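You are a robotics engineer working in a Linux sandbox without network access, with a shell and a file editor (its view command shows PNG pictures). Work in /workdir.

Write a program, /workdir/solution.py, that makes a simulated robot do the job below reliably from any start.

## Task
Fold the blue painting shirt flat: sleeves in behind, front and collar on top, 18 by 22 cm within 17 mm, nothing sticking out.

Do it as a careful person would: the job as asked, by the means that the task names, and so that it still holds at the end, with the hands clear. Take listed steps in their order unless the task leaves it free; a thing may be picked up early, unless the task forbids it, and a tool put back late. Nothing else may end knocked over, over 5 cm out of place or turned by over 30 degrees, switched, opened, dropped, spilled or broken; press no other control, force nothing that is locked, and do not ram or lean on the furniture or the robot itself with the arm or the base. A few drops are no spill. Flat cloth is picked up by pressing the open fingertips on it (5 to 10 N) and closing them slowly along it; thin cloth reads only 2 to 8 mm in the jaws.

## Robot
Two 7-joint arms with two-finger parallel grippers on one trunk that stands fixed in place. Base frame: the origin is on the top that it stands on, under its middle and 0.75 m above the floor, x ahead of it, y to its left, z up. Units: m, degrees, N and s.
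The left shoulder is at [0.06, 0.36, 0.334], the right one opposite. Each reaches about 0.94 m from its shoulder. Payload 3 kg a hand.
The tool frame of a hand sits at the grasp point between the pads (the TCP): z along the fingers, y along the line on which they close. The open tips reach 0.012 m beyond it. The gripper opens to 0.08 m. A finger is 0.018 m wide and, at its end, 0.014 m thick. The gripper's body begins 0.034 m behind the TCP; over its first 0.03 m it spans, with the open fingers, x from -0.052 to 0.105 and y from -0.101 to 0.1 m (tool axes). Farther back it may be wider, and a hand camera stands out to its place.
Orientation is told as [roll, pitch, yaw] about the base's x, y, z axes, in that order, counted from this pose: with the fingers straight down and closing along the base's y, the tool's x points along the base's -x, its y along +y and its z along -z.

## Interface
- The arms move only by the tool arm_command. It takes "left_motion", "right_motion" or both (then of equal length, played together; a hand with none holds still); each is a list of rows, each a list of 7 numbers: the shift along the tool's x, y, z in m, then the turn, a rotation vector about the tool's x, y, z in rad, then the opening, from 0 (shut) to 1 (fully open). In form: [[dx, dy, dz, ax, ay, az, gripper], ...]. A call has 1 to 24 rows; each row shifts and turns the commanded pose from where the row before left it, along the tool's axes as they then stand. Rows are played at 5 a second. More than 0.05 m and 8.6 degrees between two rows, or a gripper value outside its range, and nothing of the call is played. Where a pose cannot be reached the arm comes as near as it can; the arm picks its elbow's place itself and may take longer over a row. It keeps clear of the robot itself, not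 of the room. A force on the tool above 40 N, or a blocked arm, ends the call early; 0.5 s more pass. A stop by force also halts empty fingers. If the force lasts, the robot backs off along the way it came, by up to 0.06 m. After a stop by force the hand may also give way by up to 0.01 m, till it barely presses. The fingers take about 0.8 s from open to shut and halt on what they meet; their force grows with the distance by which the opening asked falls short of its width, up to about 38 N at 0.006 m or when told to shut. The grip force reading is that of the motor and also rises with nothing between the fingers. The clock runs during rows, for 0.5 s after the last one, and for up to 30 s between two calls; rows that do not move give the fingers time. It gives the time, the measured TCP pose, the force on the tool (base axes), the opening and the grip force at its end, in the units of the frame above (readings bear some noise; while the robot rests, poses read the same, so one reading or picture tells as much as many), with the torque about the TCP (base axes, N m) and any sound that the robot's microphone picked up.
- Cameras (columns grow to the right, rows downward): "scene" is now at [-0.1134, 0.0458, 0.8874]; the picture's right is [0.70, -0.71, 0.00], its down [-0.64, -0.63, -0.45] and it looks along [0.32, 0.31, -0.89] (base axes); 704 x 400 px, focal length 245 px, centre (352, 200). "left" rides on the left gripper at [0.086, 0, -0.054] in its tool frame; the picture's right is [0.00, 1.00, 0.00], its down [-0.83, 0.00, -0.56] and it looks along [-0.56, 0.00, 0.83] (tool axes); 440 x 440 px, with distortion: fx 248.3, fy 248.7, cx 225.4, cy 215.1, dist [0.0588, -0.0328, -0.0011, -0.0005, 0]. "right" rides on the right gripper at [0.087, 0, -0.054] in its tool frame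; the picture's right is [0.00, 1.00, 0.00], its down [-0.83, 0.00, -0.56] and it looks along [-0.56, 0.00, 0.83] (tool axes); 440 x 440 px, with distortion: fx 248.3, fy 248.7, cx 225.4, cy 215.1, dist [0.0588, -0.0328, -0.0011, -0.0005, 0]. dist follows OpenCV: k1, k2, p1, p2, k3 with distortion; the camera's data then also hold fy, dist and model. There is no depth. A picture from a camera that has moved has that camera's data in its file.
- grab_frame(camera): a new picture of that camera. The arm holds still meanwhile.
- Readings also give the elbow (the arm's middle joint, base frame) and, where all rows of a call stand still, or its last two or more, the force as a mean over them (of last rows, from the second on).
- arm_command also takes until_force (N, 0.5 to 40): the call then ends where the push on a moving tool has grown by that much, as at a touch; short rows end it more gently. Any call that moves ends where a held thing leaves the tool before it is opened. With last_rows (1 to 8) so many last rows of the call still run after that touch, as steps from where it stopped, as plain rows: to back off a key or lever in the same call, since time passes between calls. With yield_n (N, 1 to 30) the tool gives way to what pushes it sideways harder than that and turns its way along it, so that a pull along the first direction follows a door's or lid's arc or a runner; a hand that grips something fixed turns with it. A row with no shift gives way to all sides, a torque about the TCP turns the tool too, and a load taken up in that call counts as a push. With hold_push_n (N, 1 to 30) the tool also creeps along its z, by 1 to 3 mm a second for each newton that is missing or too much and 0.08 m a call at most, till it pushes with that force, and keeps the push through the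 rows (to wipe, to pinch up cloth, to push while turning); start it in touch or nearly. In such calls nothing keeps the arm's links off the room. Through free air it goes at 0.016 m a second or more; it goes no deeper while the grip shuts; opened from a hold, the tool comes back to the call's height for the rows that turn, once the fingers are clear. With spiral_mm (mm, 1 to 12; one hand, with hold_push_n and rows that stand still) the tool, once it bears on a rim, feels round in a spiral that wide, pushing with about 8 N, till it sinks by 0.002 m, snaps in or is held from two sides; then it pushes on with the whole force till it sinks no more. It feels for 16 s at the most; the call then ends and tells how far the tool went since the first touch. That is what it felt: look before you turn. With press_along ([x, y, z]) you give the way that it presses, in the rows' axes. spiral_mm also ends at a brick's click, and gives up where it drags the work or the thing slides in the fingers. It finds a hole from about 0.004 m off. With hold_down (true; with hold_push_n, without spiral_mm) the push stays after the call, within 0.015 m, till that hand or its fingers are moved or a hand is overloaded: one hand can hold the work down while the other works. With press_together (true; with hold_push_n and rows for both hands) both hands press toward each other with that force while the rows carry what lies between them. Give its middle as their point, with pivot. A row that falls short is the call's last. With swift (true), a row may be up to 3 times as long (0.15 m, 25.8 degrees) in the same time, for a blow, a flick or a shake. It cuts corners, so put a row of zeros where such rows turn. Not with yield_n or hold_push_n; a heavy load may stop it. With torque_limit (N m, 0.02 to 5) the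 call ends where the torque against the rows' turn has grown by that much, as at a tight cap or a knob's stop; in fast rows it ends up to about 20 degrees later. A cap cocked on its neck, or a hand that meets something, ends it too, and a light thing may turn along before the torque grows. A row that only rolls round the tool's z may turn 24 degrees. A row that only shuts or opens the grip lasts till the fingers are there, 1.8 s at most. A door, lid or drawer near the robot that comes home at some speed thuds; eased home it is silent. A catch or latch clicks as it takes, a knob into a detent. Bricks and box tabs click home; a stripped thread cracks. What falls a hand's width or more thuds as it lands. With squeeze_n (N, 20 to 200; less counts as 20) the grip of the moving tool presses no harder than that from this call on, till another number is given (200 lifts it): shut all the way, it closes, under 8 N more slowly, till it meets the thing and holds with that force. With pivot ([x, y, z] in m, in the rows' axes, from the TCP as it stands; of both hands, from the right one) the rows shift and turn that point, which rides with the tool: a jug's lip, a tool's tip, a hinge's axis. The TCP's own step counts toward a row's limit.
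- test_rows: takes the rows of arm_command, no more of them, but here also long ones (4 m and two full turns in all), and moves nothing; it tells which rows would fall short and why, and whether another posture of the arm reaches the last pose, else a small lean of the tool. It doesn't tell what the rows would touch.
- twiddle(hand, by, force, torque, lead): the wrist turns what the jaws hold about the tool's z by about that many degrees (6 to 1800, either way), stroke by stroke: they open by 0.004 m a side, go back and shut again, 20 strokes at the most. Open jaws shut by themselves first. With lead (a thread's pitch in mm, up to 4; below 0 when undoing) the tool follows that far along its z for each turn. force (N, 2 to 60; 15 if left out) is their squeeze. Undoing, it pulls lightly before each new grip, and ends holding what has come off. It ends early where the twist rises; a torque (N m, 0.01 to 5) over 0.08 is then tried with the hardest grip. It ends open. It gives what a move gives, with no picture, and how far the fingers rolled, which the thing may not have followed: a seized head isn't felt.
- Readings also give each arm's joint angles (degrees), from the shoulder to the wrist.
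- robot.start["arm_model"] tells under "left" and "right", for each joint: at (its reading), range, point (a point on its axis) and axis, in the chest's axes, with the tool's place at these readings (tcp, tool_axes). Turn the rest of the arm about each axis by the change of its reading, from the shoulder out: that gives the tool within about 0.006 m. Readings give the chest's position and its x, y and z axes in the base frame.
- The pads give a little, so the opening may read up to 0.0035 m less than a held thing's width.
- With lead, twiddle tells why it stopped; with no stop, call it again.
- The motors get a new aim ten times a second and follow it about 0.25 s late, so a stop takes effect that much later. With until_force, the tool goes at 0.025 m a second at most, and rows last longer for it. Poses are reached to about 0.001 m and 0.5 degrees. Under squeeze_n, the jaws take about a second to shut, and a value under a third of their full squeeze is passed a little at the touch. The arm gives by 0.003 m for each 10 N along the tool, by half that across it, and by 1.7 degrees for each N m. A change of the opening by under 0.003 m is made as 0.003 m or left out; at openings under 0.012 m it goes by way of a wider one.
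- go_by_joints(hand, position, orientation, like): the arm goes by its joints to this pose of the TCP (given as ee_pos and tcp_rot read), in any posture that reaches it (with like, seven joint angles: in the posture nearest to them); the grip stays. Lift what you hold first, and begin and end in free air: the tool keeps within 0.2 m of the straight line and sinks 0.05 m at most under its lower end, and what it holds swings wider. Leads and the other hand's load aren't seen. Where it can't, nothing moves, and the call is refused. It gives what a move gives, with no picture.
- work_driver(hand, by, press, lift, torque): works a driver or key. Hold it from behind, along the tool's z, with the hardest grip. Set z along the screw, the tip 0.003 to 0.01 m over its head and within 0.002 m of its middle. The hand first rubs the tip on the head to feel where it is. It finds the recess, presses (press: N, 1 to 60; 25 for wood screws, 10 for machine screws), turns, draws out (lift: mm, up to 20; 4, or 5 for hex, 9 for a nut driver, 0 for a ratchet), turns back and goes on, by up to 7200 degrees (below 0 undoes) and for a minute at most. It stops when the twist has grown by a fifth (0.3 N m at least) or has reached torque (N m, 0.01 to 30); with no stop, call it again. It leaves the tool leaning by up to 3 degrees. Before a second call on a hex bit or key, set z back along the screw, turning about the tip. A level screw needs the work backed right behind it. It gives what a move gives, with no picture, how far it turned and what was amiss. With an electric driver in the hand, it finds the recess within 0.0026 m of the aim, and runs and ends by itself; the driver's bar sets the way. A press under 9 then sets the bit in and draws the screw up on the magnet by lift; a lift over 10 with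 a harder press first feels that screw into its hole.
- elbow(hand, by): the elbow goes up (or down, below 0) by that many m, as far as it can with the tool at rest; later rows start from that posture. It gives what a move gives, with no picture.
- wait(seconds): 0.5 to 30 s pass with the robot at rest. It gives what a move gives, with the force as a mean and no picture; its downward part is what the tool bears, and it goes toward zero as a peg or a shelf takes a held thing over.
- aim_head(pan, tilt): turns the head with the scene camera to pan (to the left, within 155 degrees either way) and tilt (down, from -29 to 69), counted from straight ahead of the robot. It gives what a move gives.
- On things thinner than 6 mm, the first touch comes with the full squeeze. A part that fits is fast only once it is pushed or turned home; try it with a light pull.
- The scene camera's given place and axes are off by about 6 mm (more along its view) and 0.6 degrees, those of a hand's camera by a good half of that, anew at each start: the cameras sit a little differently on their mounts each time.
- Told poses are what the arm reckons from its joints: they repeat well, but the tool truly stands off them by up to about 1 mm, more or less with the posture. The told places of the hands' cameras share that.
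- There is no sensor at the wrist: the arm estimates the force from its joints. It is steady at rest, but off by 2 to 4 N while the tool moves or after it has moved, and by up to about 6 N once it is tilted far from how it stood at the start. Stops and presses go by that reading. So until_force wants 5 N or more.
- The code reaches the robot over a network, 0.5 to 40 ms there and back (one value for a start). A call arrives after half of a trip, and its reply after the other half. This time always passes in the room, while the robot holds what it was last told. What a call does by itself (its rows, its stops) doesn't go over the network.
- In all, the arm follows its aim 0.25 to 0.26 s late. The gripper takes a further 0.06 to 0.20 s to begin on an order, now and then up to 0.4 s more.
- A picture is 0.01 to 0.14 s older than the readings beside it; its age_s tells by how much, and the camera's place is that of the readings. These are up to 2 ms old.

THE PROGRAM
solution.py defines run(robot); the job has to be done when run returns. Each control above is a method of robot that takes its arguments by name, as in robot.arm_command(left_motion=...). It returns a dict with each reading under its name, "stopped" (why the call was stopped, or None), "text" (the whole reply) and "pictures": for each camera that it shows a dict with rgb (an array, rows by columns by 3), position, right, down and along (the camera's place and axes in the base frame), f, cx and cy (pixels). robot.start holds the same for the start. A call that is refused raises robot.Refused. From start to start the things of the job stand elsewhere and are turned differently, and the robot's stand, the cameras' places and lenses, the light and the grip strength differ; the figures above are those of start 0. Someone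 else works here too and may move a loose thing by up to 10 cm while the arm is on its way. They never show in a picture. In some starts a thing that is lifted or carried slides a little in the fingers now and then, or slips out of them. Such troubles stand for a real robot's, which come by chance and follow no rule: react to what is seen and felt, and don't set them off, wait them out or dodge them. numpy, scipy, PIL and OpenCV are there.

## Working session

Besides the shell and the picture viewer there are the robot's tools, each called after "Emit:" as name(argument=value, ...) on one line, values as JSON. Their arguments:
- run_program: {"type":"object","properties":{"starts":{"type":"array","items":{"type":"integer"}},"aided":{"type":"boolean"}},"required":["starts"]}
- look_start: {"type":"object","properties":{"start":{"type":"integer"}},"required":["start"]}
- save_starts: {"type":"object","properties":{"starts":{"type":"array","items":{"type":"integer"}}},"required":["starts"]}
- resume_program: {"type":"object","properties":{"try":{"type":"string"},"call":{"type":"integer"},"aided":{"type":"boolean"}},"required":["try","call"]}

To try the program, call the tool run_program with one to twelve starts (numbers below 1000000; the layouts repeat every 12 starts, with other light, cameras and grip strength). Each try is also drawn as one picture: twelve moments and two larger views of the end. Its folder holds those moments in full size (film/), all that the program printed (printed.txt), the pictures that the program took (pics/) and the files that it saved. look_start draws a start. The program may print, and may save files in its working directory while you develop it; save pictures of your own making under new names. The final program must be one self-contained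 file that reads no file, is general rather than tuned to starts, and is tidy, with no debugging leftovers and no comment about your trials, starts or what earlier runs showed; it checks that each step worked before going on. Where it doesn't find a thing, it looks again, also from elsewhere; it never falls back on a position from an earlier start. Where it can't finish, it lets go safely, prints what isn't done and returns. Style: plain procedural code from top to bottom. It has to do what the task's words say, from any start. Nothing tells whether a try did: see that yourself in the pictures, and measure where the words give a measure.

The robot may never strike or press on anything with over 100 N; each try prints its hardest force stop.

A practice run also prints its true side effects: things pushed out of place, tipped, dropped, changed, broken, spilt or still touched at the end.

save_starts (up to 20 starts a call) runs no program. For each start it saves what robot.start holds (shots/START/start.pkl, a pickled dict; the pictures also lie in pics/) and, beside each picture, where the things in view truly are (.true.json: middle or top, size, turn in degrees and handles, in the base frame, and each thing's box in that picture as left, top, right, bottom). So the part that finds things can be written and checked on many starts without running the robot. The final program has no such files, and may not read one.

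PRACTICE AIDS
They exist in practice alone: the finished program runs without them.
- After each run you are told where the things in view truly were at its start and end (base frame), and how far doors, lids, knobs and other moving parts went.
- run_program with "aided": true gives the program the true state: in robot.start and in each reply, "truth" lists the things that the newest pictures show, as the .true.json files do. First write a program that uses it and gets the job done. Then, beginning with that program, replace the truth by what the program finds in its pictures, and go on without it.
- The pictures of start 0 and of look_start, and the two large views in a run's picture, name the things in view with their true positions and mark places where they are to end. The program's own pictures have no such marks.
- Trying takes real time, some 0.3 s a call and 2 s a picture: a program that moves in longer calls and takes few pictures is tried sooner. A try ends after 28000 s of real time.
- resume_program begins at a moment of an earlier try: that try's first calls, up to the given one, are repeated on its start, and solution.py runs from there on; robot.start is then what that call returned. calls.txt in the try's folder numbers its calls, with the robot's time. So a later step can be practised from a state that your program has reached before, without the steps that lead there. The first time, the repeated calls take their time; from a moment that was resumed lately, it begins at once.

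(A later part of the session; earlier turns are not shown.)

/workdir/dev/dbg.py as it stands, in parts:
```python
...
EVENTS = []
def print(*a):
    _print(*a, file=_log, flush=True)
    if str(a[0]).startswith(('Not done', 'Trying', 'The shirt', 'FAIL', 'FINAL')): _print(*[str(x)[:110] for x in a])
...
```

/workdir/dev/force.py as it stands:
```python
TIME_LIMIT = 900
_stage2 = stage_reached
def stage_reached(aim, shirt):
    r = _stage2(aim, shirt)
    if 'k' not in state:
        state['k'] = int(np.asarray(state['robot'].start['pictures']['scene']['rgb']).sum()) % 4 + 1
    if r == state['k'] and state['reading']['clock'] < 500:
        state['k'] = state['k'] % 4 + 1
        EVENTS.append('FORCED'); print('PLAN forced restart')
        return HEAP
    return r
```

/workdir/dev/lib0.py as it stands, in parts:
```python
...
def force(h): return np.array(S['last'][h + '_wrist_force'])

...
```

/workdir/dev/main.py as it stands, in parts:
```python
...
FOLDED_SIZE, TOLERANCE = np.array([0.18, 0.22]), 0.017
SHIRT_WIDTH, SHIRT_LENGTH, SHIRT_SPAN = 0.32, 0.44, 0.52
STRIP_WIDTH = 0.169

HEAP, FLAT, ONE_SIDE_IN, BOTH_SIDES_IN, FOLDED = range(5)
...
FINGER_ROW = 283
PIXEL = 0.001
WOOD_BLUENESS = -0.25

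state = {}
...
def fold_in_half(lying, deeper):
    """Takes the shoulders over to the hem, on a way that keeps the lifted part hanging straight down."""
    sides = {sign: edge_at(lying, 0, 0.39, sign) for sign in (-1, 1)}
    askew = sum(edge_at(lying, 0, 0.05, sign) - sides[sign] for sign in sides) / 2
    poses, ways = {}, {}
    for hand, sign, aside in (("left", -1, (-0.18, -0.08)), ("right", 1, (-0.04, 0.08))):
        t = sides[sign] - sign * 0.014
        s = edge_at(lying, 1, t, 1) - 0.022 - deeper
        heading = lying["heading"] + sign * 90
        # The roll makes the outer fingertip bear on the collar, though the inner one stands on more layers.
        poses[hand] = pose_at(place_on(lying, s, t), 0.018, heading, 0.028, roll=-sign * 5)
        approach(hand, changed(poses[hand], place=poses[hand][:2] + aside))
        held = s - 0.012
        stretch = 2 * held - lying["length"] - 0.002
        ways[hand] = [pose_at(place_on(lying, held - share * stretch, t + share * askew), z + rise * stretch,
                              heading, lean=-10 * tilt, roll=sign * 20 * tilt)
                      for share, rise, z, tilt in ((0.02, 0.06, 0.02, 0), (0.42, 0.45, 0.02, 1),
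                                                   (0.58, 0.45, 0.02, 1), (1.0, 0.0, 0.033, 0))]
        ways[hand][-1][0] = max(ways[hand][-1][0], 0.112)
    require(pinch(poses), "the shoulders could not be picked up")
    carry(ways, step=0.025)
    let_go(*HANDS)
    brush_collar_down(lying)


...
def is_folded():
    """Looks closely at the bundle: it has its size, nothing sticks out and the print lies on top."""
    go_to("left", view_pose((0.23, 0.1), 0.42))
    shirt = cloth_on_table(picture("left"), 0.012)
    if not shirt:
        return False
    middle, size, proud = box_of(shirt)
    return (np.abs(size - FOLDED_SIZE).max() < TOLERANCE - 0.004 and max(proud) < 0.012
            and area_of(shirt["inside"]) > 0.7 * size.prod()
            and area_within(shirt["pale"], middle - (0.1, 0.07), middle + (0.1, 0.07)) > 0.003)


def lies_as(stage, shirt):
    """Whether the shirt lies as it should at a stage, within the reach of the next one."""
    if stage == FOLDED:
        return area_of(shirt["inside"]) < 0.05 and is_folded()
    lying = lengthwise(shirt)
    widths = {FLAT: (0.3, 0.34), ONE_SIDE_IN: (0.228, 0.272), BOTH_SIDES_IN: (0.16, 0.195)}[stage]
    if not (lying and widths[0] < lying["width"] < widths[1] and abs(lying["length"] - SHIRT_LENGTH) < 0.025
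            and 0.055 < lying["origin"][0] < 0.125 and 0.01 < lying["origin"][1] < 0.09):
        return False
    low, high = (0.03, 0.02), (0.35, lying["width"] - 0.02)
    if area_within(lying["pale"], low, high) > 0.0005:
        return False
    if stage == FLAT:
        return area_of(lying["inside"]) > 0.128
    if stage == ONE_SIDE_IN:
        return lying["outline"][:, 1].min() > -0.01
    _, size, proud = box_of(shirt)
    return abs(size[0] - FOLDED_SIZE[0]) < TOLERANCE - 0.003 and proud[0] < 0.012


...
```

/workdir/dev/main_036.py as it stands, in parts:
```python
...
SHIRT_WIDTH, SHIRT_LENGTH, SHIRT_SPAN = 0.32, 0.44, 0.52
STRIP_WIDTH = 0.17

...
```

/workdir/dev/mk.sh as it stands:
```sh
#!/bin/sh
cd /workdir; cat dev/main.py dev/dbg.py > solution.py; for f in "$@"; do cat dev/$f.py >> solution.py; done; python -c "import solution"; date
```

View /workdir/pics/m1.png

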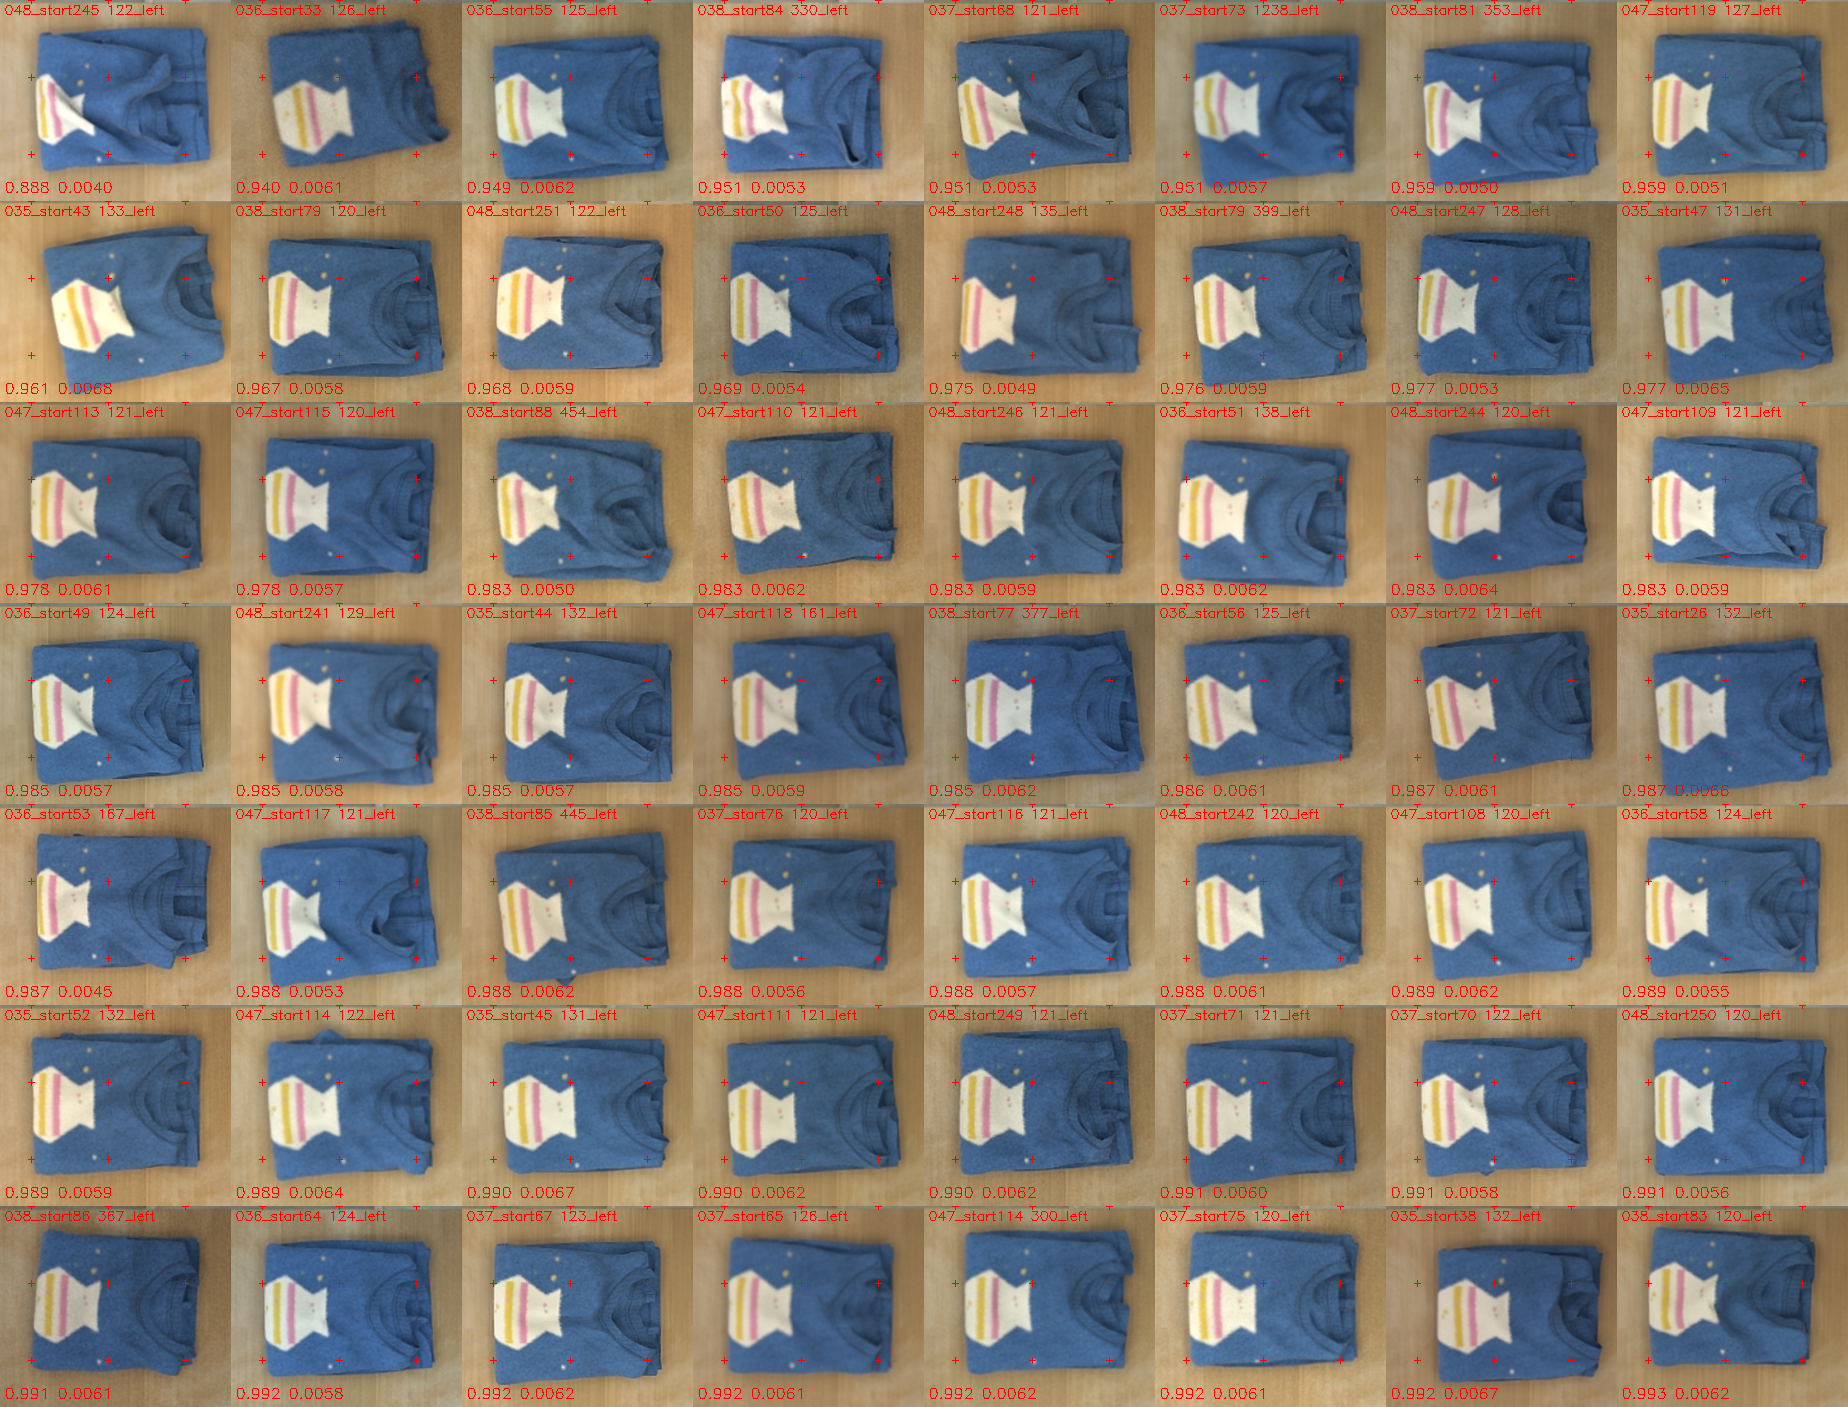

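```bash
cd /workdir && for d in runs/03[5678]_*; do grep -h -B1 "^BOX" $d/log.txt | grep -B1 -E "^BOX \[0\.[0-9]+ +0\.2" | grep truth | awk -v n=$(basename $d) '{print $NF, n}'; done | sort -n | awk '{printf "%s:%s  ", $2, $1} END {print ""}' | sed 's/_start/_/g'
```

```text
035_26:0.034  035_47:0.036  036_64:0.036  035_33:0.037  036_49:0.037  036_53:0.037  036_56:0.037  037_67:0.037  037_70:0.037  038_86:0.037  036_33:0.038  036_50:0.038  038_79:0.038  035_38:0.039  035_44:0.039  037_65:0.039  037_74:0.039  037_75:0.04  038_77:0.04  035_45:0.041  037_71:0.041  035_52:0.042  036_48:0.042  037_69:0.042  038_85:0.042  038_88:0.042  036_51:0.043  037_66:0.044  037_72:0.044  038_79:0.044  035_43:0.046  036_55:0.046  038_83:0.046  036_58:0.047  037_68:0.047  037_73:0.047  037_76:0.047  038_81:0.049  038_84:0.052  
```

```bash
cd /workdir && ls runs/037_start65 runs/037_start65/pics | head -30; python - <<'EOF'
import glob,re,numpy as np
R=[]
for d in sorted(glob.glob('/workdir/runs/03[5678]_*')):
    L=open(d+'/log.txt').read().split('\n')
    for a,b in zip(L,L[1:]):
        m=re.match(r'BOX \[(0\.\d+) +(0\.2\d*)',b)
        if m and 'truth' in a:
            t=sorted(float(x) for x in re.search(r'\]\] \[([\d. ]+)\]',a).group(1).split())
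            R.append([float(m.group(1)),float(m.group(2)),*t])
R=np.array(R)*1000; D=R[:,:2]-R[:,2:]
print(len(R)); print(np.percentile(D,[0,10,25,50,75,90,100],axis=0).round(1).T); print(np.percentile(R[:,2:],[0,10,25,50,75,90,100],axis=0).T)
EOF
ls shots | head -3; cat shots/1000/pics/*scene*.true.json | head -60
```

```text
runs/037_start65:
calls.txt
film
film.png
log.txt
pics
printed.txt
solution.py

runs/037_start65/pics:
000_left.json
000_left.png
000_right.json
000_right.png
000_scene.json
000_scene.png
003_scene.json
003_scene.png
005_left.json
005_left.png
009_left.json
009_left.png
013_left.json
013_left.png
026_right.json
026_right.png
030_right.json
030_right.png
039_scene.json
039_scene.png
39
[[-7.2  2.7  4.9 10.  14.2 18.1 40. ]
 [ 0.3  4.3  6.7  8.  11.5 18.  34.9]]
[[143.  162.6 167.  171.  174.  179.  187. ]
 [179.  199.8 202.  207.  211.  214.  217. ]]
0
1
10
{"time_s": 0.0, "things": [{"name": "blue painting shirt", "centre": [0.165, 0.003, 0.022], "corners": [[0.291, -0.019, 0.005], [0.215, 0.103, 0.015], [0.085, 0.056, 0.017], [0.128, -0.102, 0.011]], "top_z": 0.065, "own_corners": [[0.175, 0.058, 0.003], [0.167, -0.004, 0.002], [0.095, 0.013, 0.001], [0.284, -0.028, 0.002]], "lies_open": 0.22, "neck": [0.166, -0.055, 0.002], "box": [333, 237, 392, 295]}]}
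```

```bash
cd /workdir && cp dev/main.py dev/main_048.py && python - <<'EOF'
p='dev/main.py'
s=open(p).read()
def rep(a,b):
    global s
    assert s.count(a)==1,(s.count(a),a)
    s=s.replace(a,b)
rep('STRIP_WIDTH = 0.169','STRIP_WIDTH = 0.17')
rep('''PIXEL = 0.001
''','''PIXEL = 0.001
OUTLINE_BLUR = 0.002
''')
rep('''stretch = 2 * held - lying["length"] - 0.002''','''stretch = 2 * held - lying["length"] - 0.005''')
rep('''    """Looks closely at the bundle: it has its size, nothing sticks out and the print lies on top."""''',
'''    """Looks closely at the bundle: it has its size, nothing sticks out and the print lies spread out on top."""''')
rep('''    return (np.abs(size - FOLDED_SIZE).max() < TOLERANCE - 0.004 and max(proud) < 0.012''',
'''    return (np.abs(size - OUTLINE_BLUR - FOLDED_SIZE).max() < TOLERANCE - 0.005 and max(proud) < 0.012''')
rep('''middle + (0.1, 0.07)) > 0.003)''','''middle + (0.1, 0.07)) > 0.0036)''')
rep('''    return abs(size[0] - FOLDED_SIZE[0]) < TOLERANCE - 0.003 and proud[0] < 0.012''',
'''    return abs(size[0] - OUTLINE_BLUR - FOLDED_SIZE[0]) < TOLERANCE - 0.003 and proud[0] < 0.012''')
open(p,'w').write(s)
open('dev/force.py','w').write('''TIME_LIMIT = 1500
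_stage2 = stage_reached
def stage_reached(aim, shirt):
    r = _stage2(aim, shirt)
    if 'k' not in state:
        state['k'] = (4, 4, 3, 4, 4, 2)[int(np.asarray(state['robot'].start['pictures']['scene']['rgb']).sum()) % 6]
    if r == state['k'] and 'FORCED' not in EVENTS:
        EVENTS.append('FORCED'); print('PLAN forced restart')
        return HEAP
    return r
''')
EOF
sh dev/mk.sh force
```

```text
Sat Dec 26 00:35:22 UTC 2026
```

Emit:
run_program(starts=[120,121,122,123,124,125,126,127,128,129,130,131], aided=true)

```text
start 120: the program ran to its end; ended at 674 s after 278 calls; force stops 0; side effects: none; picture: runs/050_start120/film.png
truly, at the start (base frame, m): blue painting shirt middle [0.295, 0.14, 0.022], its own corners (two of the hem, then the upper outer ends) [[0.301, 0.195, 0.003], [0.298, 0.134, 0.002], [0.225, 0.143, 0.001], [0.416, 0.12, 0.002]], the middle of its top edge [0.302, 0.083, 0.002], 22% lying open
truly, at the end (base frame, m): blue painting shirt middle [0.5, -0.059, 0.014], its own corners (two of the hem, then the upper outer ends) [[0.607, -0.113, 0.017], [0.554, -0.176, 0.028], [0.437, -0.074, 0.008], [0.54, -0.009, 0.009]], the middle of its top edge [0.552, -0.12, 0.006], 28% lying open
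Trying again: the near side could not be picked up
The shirt is folded.
FINAL 0 Sf 1 2 miss 2 3 4 FORCED of d d Sf 1 2 3 4 [0.191 0.221] 0.044

start 121: the program ran to its end; ended at 760 s after 339 calls; force stops 1, the hardest at 40 N; side effects: none; picture: runs/050_start121/film.png
truly, at the start (base frame, m): blue painting shirt middle [0.315, 0.122, 0.022], its own corners (two of the hem, then the upper outer ends) [[0.333, 0.175, 0.003], [0.317, 0.115, 0.002], [0.248, 0.14, 0.001], [0.429, 0.075, 0.002]], the middle of its top edge [0.31, 0.064, 0.002], 22% lying open
truly, at the end (base frame, m): blue painting shirt middle [0.505, -0.069, 0.014], its own corners (two of the hem, then the upper outer ends) [[0.612, -0.112, 0.013], [0.592, -0.142, 0.02], [0.461, -0.109, 0.009], [0.512, -0.101, 0.029]], the middle of its top edge [0.566, -0.128, 0.023], 26% lying open
Trying again: a move was stopped: stopped in row 3 (left hand): the held thing left the tool; the commanded pose is now the 
The shirt is folded.
FINAL 0 Sf 1 2 3 FORCED df d df S d df 0 d Sf 1 2 3 4 [0.179 0.215] 0.045

start 122: the program ran to its end; ended at 723 s after 310 calls; force stops 2, the hardest at 40 N; side effects: none; picture: runs/050_start122/film.png
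truly, at the start (base frame, m): blue painting shirt middle [0.251, 0.139, 0.022], its own corners (two of the hem, then the upper outer ends) [[0.286, 0.182, 0.003], [0.249, 0.132, 0.002], [0.195, 0.181, 0.001], [0.339, 0.054, 0.002]], the middle of its top edge [0.224, 0.088, 0.002], 22% lying open
truly, at the end (base frame, m): blue painting shirt middle [0.507, -0.053, 0.013], its own corners (two of the hem, then the upper outer ends) [[0.623, -0.102, 0.018], [0.585, -0.133, 0.011], [0.463, -0.083, 0.009], [0.551, -0.015, 0.009]], the middle of its top edge [0.561, -0.121, 0.015], 27% lying open
The shirt is folded.
FINAL 0 Sf 1 2 3 FORCED d d df df d d Sf 1 2 3 4 [0.177 0.22 ] 0.04

start 123: the program ran to its end; ended at 810 s after 356 calls; force stops 1, the hardest at 40 N; side effects: none; picture: runs/050_start123/film.png
truly, at the start (base frame, m): blue painting shirt middle [0.298, 0.084, 0.022], its own corners (two of the hem, then the upper outer ends) [[0.317, 0.136, 0.003], [0.3, 0.077, 0.002], [0.231, 0.103, 0.001], [0.411, 0.035, 0.002]], the middle of its top edge [0.292, 0.026, 0.002], 22% lying open
truly, at the end (base frame, m): blue painting shirt middle [0.471, -0.086, 0.014], its own corners (two of the hem, then the upper outer ends) [[0.561, -0.119, 0.045], [0.544, -0.198, 0.013], [0.4, -0.087, 0.009], [0.517, -0.028, 0.009]], the middle of its top edge [0.523, -0.14, 0.006], 27% lying open
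Trying again: a move was stopped: stopped in row 6 (left hand): the held thing left the tool; the commanded pose is now the 
Trying again: a move was stopped: stopped in row 1 (right hand): the arm was blocked (forearm on something outside); the com
Trying again: a move was stopped: stopped in row 4 (left hand): the arm was blocked (arm near the robot's body); the command
The shirt is folded.
FINAL 0 Sf 1 2 3 4 FORCED df 0 miss d miss 0 d Sf Sf 1 2 3 3 4 [0.184 0.229] 0.045

start 124: the program ran to its end; ended at 754 s after 333 calls; force stops 0; side effects: none; picture: runs/050_start124/film.png
truly, at the start (base frame, m): blue painting shirt middle [0.165, 0.003, 0.022], its own corners (two of the hem, then the upper outer ends) [[0.175, 0.058, 0.003], [0.167, -0.004, 0.002], [0.095, 0.013, 0.001], [0.284, -0.028, 0.002]], the middle of its top edge [0.166, -0.055, 0.002], 22% lying open
truly, at the end (base frame, m): blue painting shirt middle [0.426, -0.131, 0.014], its own corners (two of the hem, then the upper outer ends) [[0.536, -0.182, 0.024], [0.508, -0.235, 0.017], [0.345, -0.126, 0.009], [0.451, -0.093, 0.011]], the middle of its top edge [0.468, -0.212, 0.02], 27% lying open
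Trying again: a move was stopped: stopped in row 3 (left hand): the held thing left the tool; the commanded pose is now the 
Trying again: the shirt slipped out of the fingers
Trying again: a hand fell short of its aim
The shirt is folded.
FINAL 0 Sf 1 2 3 4 FORCED 0 0 0 d df d Sf 1 2 3 4 [0.175 0.223] 0.04

start 125: the program ran to its end; ended at 1083 s after 462 calls; force stops 0; side effects: none; picture: runs/050_start125/film.png
truly, at the start (base frame, m): blue painting shirt middle [0.22, 0.077, 0.022], its own corners (two of the hem, then the upper outer ends) [[0.237, 0.13, 0.003], [0.221, 0.07, 0.002], [0.152, 0.095, 0.001], [0.334, 0.032, 0.002]], the middle of its top edge [0.215, 0.02, 0.002], 22% lying open
truly, at the end (base frame, m): blue painting shirt middle [0.476, -0.089, 0.014], its own corners (two of the hem, then the upper outer ends) [[0.581, -0.15, 0.014], [0.545, -0.182, 0.021], [0.442, -0.125, 0.008], [0.516, -0.041, 0.009]], the middle of its top edge [0.53, -0.157, 0.021], 26% lying open
Trying again: the shirt slipped out of the fingers
The shirt is folded.
FINAL 0 Sf 1 2 3 4 FORCED miss miss miss o miss d 0 d d d miss miss miss miss d Sf 1 2 3 4 [0.18  0.221] 0.039

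start 126: the program ran to its end; ended at 1568 s after 686 calls; force stops 2, the hardest at 40 N; side effects: none; picture: runs/050_start126/film.png
truly, at the start (base frame, m): blue painting shirt middle [0.241, 0.11, 0.022], its own corners (two of the hem, then the upper outer ends) [[0.254, 0.164, 0.003], [0.243, 0.103, 0.002], [0.172, 0.122, 0.001], [0.359, 0.074, 0.002]], the middle of its top edge [0.241, 0.052, 0.002], 22% lying open
truly, at the end (base frame, m): blue painting shirt middle [0.364, -0.002, 0.014], its own corners (two of the hem, then the upper outer ends) [[0.523, -0.041, 0.002], [0.29, 0.146, 0.012], [0.213, 0.181, 0.002], [0.535, -0.165, 0.009]], the middle of its top edge [0.364, 0.008, 0.006], 38% lying open
Trying again: the shirt slipped out of the fingers
Trying again: the near side could not be picked up
Trying again: the shirt slipped out of the fingers
Trying again: the sleeves were not found
Not done: the shirt is not folded as asked.
FINAL 0 Sf 1 2 3 4 FORCED 0 miss miss df df d S d Sf 1 2 3 0 o d Sf 1 2 miss 2 0 d Sf 0 d 0 df S 0 [0.196 0.226] 0.044

start 127: the program ran to its end; ended at 960 s after 417 calls; force stops 2, the hardest at 40 N; side effects: none; picture: runs/050_start127/film.png
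truly, at the start (base frame, m): blue painting shirt middle [0.217, 0.022, 0.022], its own corners (two of the hem, then the upper outer ends) [[0.254, 0.064, 0.003], [0.216, 0.015, 0.002], [0.162, 0.066, 0.001], [0.303, -0.066, 0.002]], the middle of its top edge [0.189, -0.028, 0.002], 22% lying open
truly, at the end (base frame, m): blue painting shirt middle [0.427, -0.135, 0.014], its own corners (two of the hem, then the upper outer ends) [[0.529, -0.175, 0.011], [0.481, -0.245, 0.018], [0.372, -0.176, 0.011], [0.468, -0.086, 0.009]], the middle of its top edge [0.497, -0.187, 0.006], 27% lying open
Trying again: a move was stopped: stopped in row 1 (right hand): the arm was blocked (forearm on something outside); the com
The shirt is folded.
FINAL 0 Sf 1 2 FORCED d d df S d Sf 0 S df miss 0 d Sf 1 2 3 4 [0.187 0.211] 0.039

start 128: the program ran to its end; ended at 828 s after 372 calls; force stops 3, the hardest at 40 N; side effects: none; picture: runs/050_start128/film.png
truly, at the start (base frame, m): blue painting shirt middle [0.251, 0.102, 0.022], its own corners (two of the hem, then the upper outer ends) [[0.247, 0.157, 0.003], [0.255, 0.096, 0.002], [0.181, 0.093, 0.001], [0.374, 0.102, 0.002]], the middle of its top edge [0.267, 0.046, 0.002], 22% lying open
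truly, at the end (base frame, m): blue painting shirt middle [0.502, -0.073, 0.014], its own corners (two of the hem, then the upper outer ends) [[0.605, -0.136, 0.024], [0.552, -0.17, 0.016], [0.475, -0.092, 0.009], [0.533, -0.018, 0.009]], the middle of its top edge [0.577, -0.131, 0.019], 27% lying open
Trying again: the near side could not be picked up
The shirt is folded.
FINAL 0 Sf 1 2 3 4 FORCED miss miss miss of miss miss d df S d Sf 1 2 miss 2 3 4 [0.184 0.216] 0.035

start 129: the program ran to its end; ended at 1551 s after 675 calls; force stops 0; side effects: none; picture: runs/050_start129/film.png
truly, at the start (base frame, m): blue painting shirt middle [0.31, 0.127, 0.022], its own corners (two of the hem, then the upper outer ends) [[0.321, 0.181, 0.003], [0.312, 0.12, 0.002], [0.24, 0.138, 0.001], [0.428, 0.094, 0.002]], the middle of its top edge [0.311, 0.069, 0.002], 22% lying open
truly, at the end (base frame, m): blue painting shirt middle [0.441, 0.014, 0.022], its own corners (two of the hem, then the upper outer ends) [[0.501, -0.054, 0.006], [0.524, 0.095, 0.008], [0.509, 0.096, 0.004], [0.258, 0.109, 0.013]], the middle of its top edge [0.356, -0.005, 0.002], 29% lying open
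Trying again: the shoulders could not be picked up
Trying again: a move was stopped: stopped in row 11 (left hand): the held thing left the tool; the commanded pose is now the
Not done: the shirt is not folded as asked.
FINAL 0 Sf 1 2 3 0 miss miss miss o d df df df S S d S Sf 1 2 3 0 of d d Sf 1 2 3 miss 3 4 FORCED o 0 [0.185 0.218] 0.066

start 130: the program ran to its end; ended at 1575 s after 743 calls; force stops 1, the hardest at 40 N; side effects: none; picture: runs/050_start130/film.png
truly, at the start (base frame, m): blue painting shirt middle [0.246, 0.092, 0.022], its own corners (two of the hem, then the upper outer ends) [[0.274, 0.14, 0.003], [0.246, 0.085, 0.002], [0.184, 0.125, 0.001], [0.347, 0.022, 0.002]], the middle of its top edge [0.228, 0.037, 0.002], 22% lying open
truly, at the end (base frame, m): blue painting shirt middle [0.4, -0.011, 0.023], its own corners (two of the hem, then the upper outer ends) [[0.382, 0.025, 0.036], [0.309, 0.078, 0.031], [0.361, -0.087, 0.01], [0.445, -0.008, 0.001]], the middle of its top edge [0.472, -0.072, 0.004], 28% lying open
Trying again: the shirt's far end could not be picked up
Trying again: the shirt slipped out of the fingers
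Trying again: a move was stopped: stopped in row 3 (left hand): the held thing left the tool; the commanded pose is now the 
Trying again: the shirt slipped out of the fingers
Trying again: the shirt slipped out of the fingers
Not done: the shirt is not folded as asked.
FINAL 0 Sf 1 2 3 4 FORCED miss of d S miss miss miss 0 o df S miss S 0 miss df S S d 0 d miss d 0 d d miss 0 [0.183 0.216] 0.075

start 131: the program ran to its end; ended at 975 s after 435 calls; force stops 1, the hardest at 40 N; side effects: none; picture: runs/050_start131/film.png
truly, at the start (base frame, m): blue painting shirt middle [0.302, 0.081, 0.022], its own corners (two of the hem, then the upper outer ends) [[0.314, 0.135, 0.003], [0.304, 0.074, 0.002], [0.233, 0.092, 0.001], [0.42, 0.047, 0.002]], the middle of its top edge [0.302, 0.023, 0.002], 22% lying open
truly, at the end (base frame, m): blue painting shirt middle [0.51, -0.064, 0.015], its own corners (two of the hem, then the upper outer ends) [[0.622, -0.123, 0.018], [0.58, -0.139, 0.016], [0.449, -0.115, 0.013], [0.528, -0.004, 0.014]], the middle of its top edge [0.585, -0.12, 0.016], 25% lying open
Trying again: a hand fell short of its aim
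The shirt is folded.
FINAL 0 Sf 1 2 FORCED d 0 d df S miss miss d of of d d Sf 1 2 3 4 [0.175 0.222] 0.044
```

```bash
cd /workdir; grep -h -E "^BOX \[0\.[0-9]+ +0\.2" runs/050_*/log.txt | tr '\n' ';'; echo; for d in runs/050_*; do grep -n -E "blocked|force on|pushed|40 N" $d/log.txt | grep -v "^[0-9]*:\(Trying\|ERROR\)" | sed "s/^/$(basename $d | cut -c10-) /" | cut -c1-400; done
```

```text
BOX [0.1852 0.2259] [0.0014 0.0038] pale 0.0057;BOX [0.1912 0.2207] [0.002  0.0025] pale 0.0057;BOX [0.1794 0.2147] [0.0019 0.0031] pale 0.0063;BOX [0.1773 0.2198] [0.0011 0.0016] pale 0.0060;BOX [0.181  0.2216] [0.0027 0.004 ] pale 0.0069;BOX [0.1839 0.2292] [0.0008 0.0098] pale 0.0061;BOX [0.1741 0.2197] [0.0024 0.0026] pale 0.0062;BOX [0.175  0.2231] [0.0011 0.0022] pale 0.0059;BOX [0.178  0.2164] [0.0029 0.0041] pale 0.0064;BOX [0.18  0.221] [0.0022 0.005 ] pale 0.0060;BOX [0.1922 0.2136] [0.0022 0.0032] pale 0.0061;BOX [0.1961 0.2256] [0.0022 0.0065] pale 0.0068;BOX [0.1875 0.2107] [0.0041 0.0018] pale 0.0065;BOX [0.1826 0.2146] [0.0012 0.002 ] pale 0.0060;BOX [0.1837 0.2159] [0.0017 0.0034] pale 0.0067;BOX [0.1968 0.2127] [0.0039 0.0011] pale 0.0065;BOX [0.1686 0.2189] [0.0014 0.0018] pale 0.0066;BOX [0.1849 0.2179] [0.0014 0.0036] pale 0.0069;BOX [0.1833 0.2162] [0.0029 0.002 ] pale 0.0061;BOX [0.1754 0.2221] [0.0029 0.0038] pale 0.0065;
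121 96:200.1/970 n=11 hold_push_n | l 0.521 0.082 0.018 -8 F[-1  0  1] w2.1 g34 J[ 21  15   7 161 -25  19] e0.66 stopped in row 9 (left hand): the force on the tool passed its limit at 40 N (the readings are from after the stop); the commanded pose is now the measured one
122 96:209.8/1045 n=11 hold_push_n | l 0.516 0.087 0.017 -4 F[0 0 0] w21.3 g0 J[ 22  15   7 161 -22  19] e0.65 stopped in row 3 (left hand): the force on the tool passed its limit at 40 N (the readings are from after the stop); the commanded pose is now the measured one
122 97:211.9/1061 n=5 hold_push_n | l 0.515 0.087 0.018 -4 F[1 1 0] w3.8 g7 J[ 22  15   7 161 -22  18] e0.65 stopped in row 1 (left hand): the force on the tool passed its limit at 40 N (the readings are from after the stop); the commanded pose is now the measured one
123 153:303.7/2903 n=11 hold_push_n | l 0.463 0.185 0.013 20 F[-1  0  1] w13.0 g0 J[ 53  20   0 160 -19   0] e0.63 stopped in row 7 (left hand): the force on the tool passed its limit at 40 N (the readings are from after the stop); the commanded pose is now the measured one
123 207:408.4/3476 n=18  | l 0.504 0.211 0.070 -0 F[1 1 0] w3.1 g9 J[ 51   4  13 163   6  23] e0.71 | r 0.313 0.054 0.015 244 F[1 0 0] w2.5 g5 J[ -9  56  53 117 -69  46] e0.11 stopped in row 1 (right hand): the arm was blocked (forearm on something outside); the commanded pose is now the measured one
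123 210:410.0/3482 n=4  | l 0.505 0.211 0.075 -0 F[ 1  1 -1] w30.1 g0 J[ 50   3  13 163   7  24] e0.72 | r 0.313 0.054 0.018 244 F[1 1 0] w30.4 g0 J[ -9  56  54 118 -69  46] e0.11 stopped in row 4 (right hand): the arm was blocked; the commanded pose is now the measured one
123 365:758.5/4564 n=4  | l 0.478 0.068 0.066 -91 F[0 0 1] w30.1 g0 J[-20  12  44 164 -61   7] e0.71 | r 0.486 0.200 0.065 89 F[1 1 1] w29.8 g0 J[ 63  17   5 144 -17  22] e0.36 stopped in row 4 (left hand): the arm was blocked (arm near the robot's body); the commanded pose is now the measured one
126 151:314.6/1547 n=5 until_force | l 0.429 0.283 0.012 52 F[1 0 1] w24.4 g0 J[ 54  23   6 150 -22   7] e0.62 stopped in row 5 (left hand): the force on the tool passed its limit at 40 N (the readings are from after the stop); the commanded pose is now the measured one
126 152:315.8/1554 n=11 hold_push_n | l 0.429 0.283 0.013 52 F[-1 -2  0] w23.7 g0 J[ 54  23   6 150 -22   7] e0.62 stopped in row 4 (left hand): the force on the tool passed its limit at 40 N (the readings are from after the stop); the commanded pose is now the measured one
127 322:692.6/3778 n=17  | l 0.526 0.211 0.071 0 F[ 0 -3  0] w3.2 g8 J[ 53   4  22 164  10  22] e0.71 | r 0.372 0.052 0.016 238 F[ 1 -2  1] w1.4 g40 J[ -9  56  57 126 -76  46] e0.10 stopped in row 1 (right hand): the arm was blocked (forearm on something outside); the commanded pose is now the measured one
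127 386:822.4/4229 n=11 hold_push_n | l 0.497 0.133 0.016 4 F[ 2 -1  5] w3.2 g11 J[ 48  16  10 160   3  15] e0.64 | r 0.224 0.112 0.015 184 F[0 0 0] w4.1 g9 J[ 32  26   3 144  -6  12] e0.25 stopped in row 7 (left hand): the force on the tool passed its limit at 40 N (the readings are from after the stop); the commanded pose is now the measured one
127 404:867.4/4362 n=11 hold_push_n | l 0.451 0.051 0.015 3 F[ 1 -3  6] w3.0 g6 J[ 40  19   1 160 -18   0] e0.62 | r 0.119 0.071 0.015 3 F[0 0 1] w3.8 g40 J[ 22  31   2 131  -3  18] e0.21 stopped in row 11 (left hand): the force on the tool passed its limit at 40 N (the readings are from after the stop); the commanded pose is now the measured one
128 279:547.6/2842 n=5 until_force | l 0.108 0.203 0.015 -153 F[ 0 -2  0] w23.8 g0 J[ 65  51 -19 102 -39   5] e0.52 stopped in row 5 (left hand): the force on the tool passed its limit at 40 N (the readings are from after the stop); the commanded pose is now the measured one
128 280:550.2/2857 n=11 hold_push_n | l 0.107 0.204 0.015 -154 F[-1  1  1] w3.5 g8 J[ 65  51 -19 102 -39   5] e0.52 stopped in row 7 (left hand): the force on the tool passed its limit at 40 N (the readings are from after the stop); the commanded pose is now the measured one
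128 329:656.7/3401 n=11 hold_push_n | l 0.490 0.157 0.016 4 F[ 0 -1 14] w4.3 g9 J[ 34  16  10 161  -7  15] e0.64 | r 0.230 0.136 0.015 184 F[0 0 2] w3.9 g9 J[ 33  32   4 130  -8  19] e0.25 stopped in row 7 (left hand): the force on the tool passed its limit at 40 N (the readings are from after the stop); the commanded pose is now the measured one
129 104:STAGE 4 -> 0 area 0.0340 None
130 369:732.9/3592 n=11 hold_push_n | l 0.151 0.227 0.013 123 F[-1  1  1] w2.0 g2 J[ 73  51 -23  97  29  38] e0.54 stopped in row 7 (left hand): the force on the tool passed its limit at 40 N (the readings are from after the stop); the commanded pose is now the measured one
131 338:685.0/3848 n=5 until_force | r 0.091 0.146 0.015 214 F[ 2  3 -1] w24.3 g0 J[  54   44  -36  118 -104   -5] e0.30 stopped in row 5 (right hand): the force on the tool passed its limit at 40 N (the readings are from after the stop); the commanded pose is now the measured one
```

```bash
cd /workdir && sed -n 190,214p runs/050_start123/log.txt | cut -c1-330; echo; sed -n 305,328p runs/050_start127/log.txt | cut -c1-330; echo; sed -n 358,368p runs/050_start123/log.txt | cut -c1-250
```

```text
376.2/3327 swing | r 0.313 0.054 0.150 236 F[1 0 0] w30.1 g0 J[ 42  17   4 125  -2  38] e0.30 
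377.1/3331 n=2  | r 0.312 0.054 0.100 236 F[0 1 1] w24.2 g0 J[ 42  23   4 125  -3  32] e0.30 
      truth right [[0.486, 0.199, 0.012], [0.435, 0.153, 0.004], [0.172, 0.243, 0.001], [0.307, 0.042, 0.004], [0.18, 0.219, 0.008]] [0.409 0.009] 0.37 0.075
378.1/3336 n=2  | r 0.308 0.052 0.033 236 F[0 0 0] w24.2 g0 J[ 41  32   4 124  -5  24] e0.29 
380.0/3345 n=5 until_force | r 0.309 0.053 0.015 236 F[1 1 2] w24.2 g0 J[ 42  35   4 122  -6  23] e0.29 
383.3/3359 n=11 hold_push_n | r 0.308 0.052 0.014 236 F[0 1 7] w0.0 g30 J[ 41  35   4 122  -6  22] e0.29 
385.2/3367 n=4  | r 0.309 0.054 0.081 236 F[0 1 0] w30.1 g0 J[ 39  26   6 125  -5  29] e0.29 
MISS
386.4/3372 n=3  | r 0.309 0.053 0.150 236 F[-1  1  1] w30.1 g0 J[ 38  17   8 125  -4  37] e0.29 
390.3/3388 swing | r 0.240 0.039 0.228 90 F[-1  1  0] w30.1 g0 J[46 33 -8 85  1 96] e0.29 
      truth right [[0.486, 0.199, 0.012], [0.435, 0.154, 0.004], [0.172, 0.243, 0.001], [0.306, 0.041, 0.001], [0.181, 0.219, 0.008]] [0.26  0.223] 0.38 0.074
394.5/3408 swing | r 0.309 0.059 0.150 244 F[ 1  1 -1] w30.1 g0 J[ 40  16   6 127  -3  37] e0.29 
395.4/3413 n=2  | r 0.309 0.059 0.101 244 F[0 1 1] w23.9 g0 J[ 40  23   6 126  -4  31] e0.29 
      truth right [[0.486, 0.199, 0.012], [0.435, 0.154, 0.004], [0.172, 0.243, 0.001], [0.306, 0.041, 0.001], [0.181, 0.219, 0.008]] [0.26  0.223] 0.38 0.075
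396.4/3418 n=2  | r 0.308 0.054 0.034 244 F[0 1 1] w23.9 g0 J[ 41  32   4 124  -5  25] e0.29 
398.2/3425 n=5 until_force | r 0.309 0.053 0.015 244 F[0 1 2] w23.9 g0 J[ 42  35   3 123  -6  22] e0.29 
405.9/3463 n=11 hold_push_n | r 0.309 0.053 0.014 244 F[0 2 7] w2.8 g6 J[ 41  35   4 123  -6  22] e0.29 
408.4/3476 n=18  | l 0.504 0.211 0.070 -0 F[1 1 0] w3.1 g9 J[ 51   4  13 163   6  23] e0.71 | r 0.313 0.054 0.015 244 F[1 0 0] w2.5 g5 J[ -9  56  53 117 -69  46] e0.11 stopped in row 1 (right hand): the arm was blocked (forearm on something outside); the commanded pose is now the measured one
ERROR RuntimeError('a move was stopped: stopped in row 1 (right hand): the arm was blocked (forearm on something outside); the commanded pose is now the measured one') ['advance', 'lay_out_hem', 'hold_up', 'hold_up', 'carry', 'move', 'require']
Trying again: a move was stopped: stopped in row 1 (right hand): the arm was blocked (forearm on something outside); the commanded pose is now the measured one
410.0/3482 n=4  | l 0.505 0.211 0.075 -0 F[ 1  1 -1] w30.1 g0 J[ 50   3  13 163   7  24] e0.72 | r 0.313 0.054 0.018 244 F[1 1 0] w30.4 g0 J[ -9  56  54 118 -69  46] e0.11 stopped in row 4 (right hand): the arm was blocked; the commanded pose is now the measured one
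411.4/3485 n=4  | r 0.314 0.054 0.150 244 F[ 0  0 -1] w30.4 g0 J[-20  45  70 122 -54  55] e0.11 
415.2/3487 swing | r 0.220 0.415 0.450 90 F[1 1 0] w30.4 g0 J[ 19 -65   2 150   2  95] e0.41 
416.5/3488 n=4  | l 0.440 0.211 0.150 -0 F[1 1 0] w30.1 g0 J[ 49  -7  13 159   4  29] e0.77 
418.9/3489 swing | l 0.590 -0.116 0.420 15 F[ 1 -1  2] w30.1 g0 J[-11 -47   8 146   6  80] e0.90 

      truth right [[0.363, 0.04, 0.002], [0.102, 0.179, 0.007], [0.115, 0.208, 0.026], [0.526, 0.21, 0.08], [0.341, 0.209, 0.002]] [0.3   0.244] 0.37 0.08
659.0/3588 n=2  | r 0.365 0.052 0.034 241 F[ 0 -2  0] w24.3 g0 J[ 30  30  20 132 -27  22] e0.26 
660.7/3597 n=5 until_force | r 0.365 0.051 0.015 241 F[ 0 -1  1] w24.3 g0 J[ 31  32  18 131 -29  20] e0.26 
664.2/3617 n=11 hold_push_n | r 0.364 0.051 0.015 240 F[ 1 -2  7] w0.0 g31 J[ 32  32  17 131 -29  20] e0.26 
666.1/3627 n=4  | r 0.364 0.052 0.082 240 F[-1 -1 -2] w30.0 g0 J[ 25  22  26 134 -22  27] e0.26 
MISS
667.6/3636 n=3  | r 0.364 0.051 0.150 240 F[-1  0 -3] w30.0 g0 J[  6  16  46 135 -20  36] e0.25 
671.2/3657 swing | r 0.240 0.039 0.227 90 F[0 0 1] w30.0 g0 J[ 51  23 -12 101   1  90] e0.30 
      truth right [[0.37, 0.037, 0.002], [0.105, 0.175, 0.006], [0.117, 0.201, 0.024], [0.526, 0.21, 0.08], [0.342, 0.208, 0.002]] [0.304 0.241] 0.37 0.08
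SWING FAILED right [0.355, 0.054, 0.15, 237.765, 0.0, 0.0, 0.024] Refused('it found no way there; nothing moved') | l 0.526 0.211 0.071 0 F[ 2 -2  0] w3.2 g8 J[ 53   4  22 164  10  22] e0.71 | r 0.240 0.039 0.227 90 F[0 0 1] w30.0 g0 J[ 51  23 -12 101   1  90] e0.30
675.2/3679 swing | r 0.348 0.113 0.290 238 F[-1 -1 -2] w30.0 g0 J[ 48 -14   4 141   1  54] e0.30 
677.3/3690 n=4  | r 0.355 0.053 0.149 238 F[ 0 -2  0] w24.0 g0 J[ 20  12  31 136 -12  35] e0.28 
678.3/3695 n=2  | r 0.356 0.053 0.100 238 F[ 1 -3 -1] w24.0 g0 J[ 19  20  30 135 -21  28] e0.26 
      truth right [[0.37, 0.037, 0.002], [0.105, 0.175, 0.006], [0.117, 0.201, 0.024], [0.526, 0.21, 0.08], [0.342, 0.208, 0.002]] [0.304 0.241] 0.37 0.08
679.3/3701 n=2  | r 0.370 0.054 0.034 238 F[0 1 0] w24.0 g0 J[ 27  30  23 132 -31  22] e0.25 
681.1/3709 n=5 until_force | r 0.370 0.053 0.015 238 F[ 1 -1  1] w24.0 g0 J[ 29  33  20 131 -33  21] e0.26 
689.8/3759 n=11 hold_push_n | r 0.370 0.053 0.015 238 F[ 2 -3  7] w1.4 g40 J[ 29  33  20 131 -33  21] e0.26 
692.6/3778 n=17  | l 0.526 0.211 0.071 0 F[ 0 -3  0] w3.2 g8 J[ 53   4  22 164  10  22] e0.71 | r 0.372 0.052 0.016 238 F[ 1 -2  1] w1.4 g40 J[ -9  56  57 126 -76  46] e0.10 stopped in row 1 (right hand): the arm was blocked (forearm on something outside); the commanded pose is now the measured one
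ERROR RuntimeError('a move was stopped: stopped in row 1 (right hand): the arm was blocked (forearm on something outside); the commanded pose is now the measured one') ['advance', 'lay_out_hem', 'hold_up', 'hold_up', 'carry', 'move', 'require']
Trying again: a move was stopped: stopped in row 1 (right hand): the arm was blocked (forearm on something outside); the commanded pose is now the measured one
694.4/3787 n=4  | l 0.526 0.211 0.140 0 F[ 0 -3 -1] w30.2 g0 J[ 54 -13  22 164  16  37] e0.80 | r 0.372 0.053 0.086 238 F[ 0 -1  0] w30.2 g0 J[-15  49  67 130 -67  50] e0.11 
695.5/3788 n=3  | r 0.372 0.053 0.150 238 F[2 0 0] w30.2 g0 J[-23  45  77 131 -58  55] e0.11 
699.4/3791 swing | r 0.220 0.359 0.450 90 F[ 0 -1 -1] w30.2 g0 J[ 20 -65   2 150   2  95] e0.40 
700.5/3792 n=3  | l 0.440 0.211 0.150 -0 F[ 2 -2  1] w30.2 g0 J[ 47  -5  22 156   4  28] e0.76 

BOX [0.1919 0.4478] [0.0026 0.0155] pale 0.0035
STAGE 3 -> 3 area 0.0764 {'origin': [0.085, 0.038], 'heading': -0.949, 'width': 0.185, 'length': 0.425}
740.3/4511 swing | l 0.299 -0.012 0.150 -91 F[0 0 2] w29.5 g0 J[ 22  12  10 133  -4  35] e0.67 
742.6/4512 swing | r 0.440 0.250 0.150 89 F[0 1 1] w30.1 g0 J[ 59  -6   8 158   1  28] e0.32 
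745.6/4515 n=6  | l 0.480 0.069 0.033 -91 F[1 1 2] w29.5 g0 J[-14  21  34 157 -88   9] e0.68 | r 0.486 0.199 0.032 89 F[0 1 0] w27.0 g0 J[ 64  23   4 142 -19  18] e0.37 
747.3/4522 n=5 until_force | l 0.479 0.068 0.016 -91 F[0 0 3] w26.7 g0 J[-12  26  32 154 -95  11] e0.66 | r 0.485 0.200 0.016 89 F[-1  0  2] w27.0 g0 J[ 66  26   2 142 -20  16] e0.38 
755.4/4553 n=11 hold_push_n | l 0.478 0.068 0.016 -91 F[0 2 7] w0.0 g31 J[-12  26  32 154 -95  11] e0.66 | r 0.485 0.200 0.016 89 F[-1  2  6] w4.0 g13 J[ 66  26   2 142 -21  16] e0.38 
758.5/4564 n=4  | l 0.478 0.068 0.066 -91 F[0 0 1] w30.1 g0 J[-20  12  44 164 -61   7] e0.71 | r 0.486 0.200 0.065 89 F[1 1 1] w29.8 g0 J[ 63  17   5 144 -17  22] e0.36 stopped in row 4 (left hand): the arm was blocked (arm near the robot's body); th
ERROR RuntimeError("a move was stopped: stopped in row 4 (left hand): the arm was blocked (arm near the robot's body); the commanded pose is now the measured one") ['advance', 'fold_in_half', 'pinch', 'pinch', 'let_go', 'move', 'require']
Trying again: a move was stopped: stopped in row 4 (left hand): the arm was blocked (arm near the robot's body); the commanded pose is now the measured one
761.3/4567 n=4  | l 0.440 0.013 0.151 -91 F[0 2 0] w30.1 g0 J[-71  58  94 153 -71  63] e0.85 | r 0.440 0.251 0.150 89 F[-1  1  0] w29.8 g0 J[ 58  -6   9 158   2  28] e0.32 
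```

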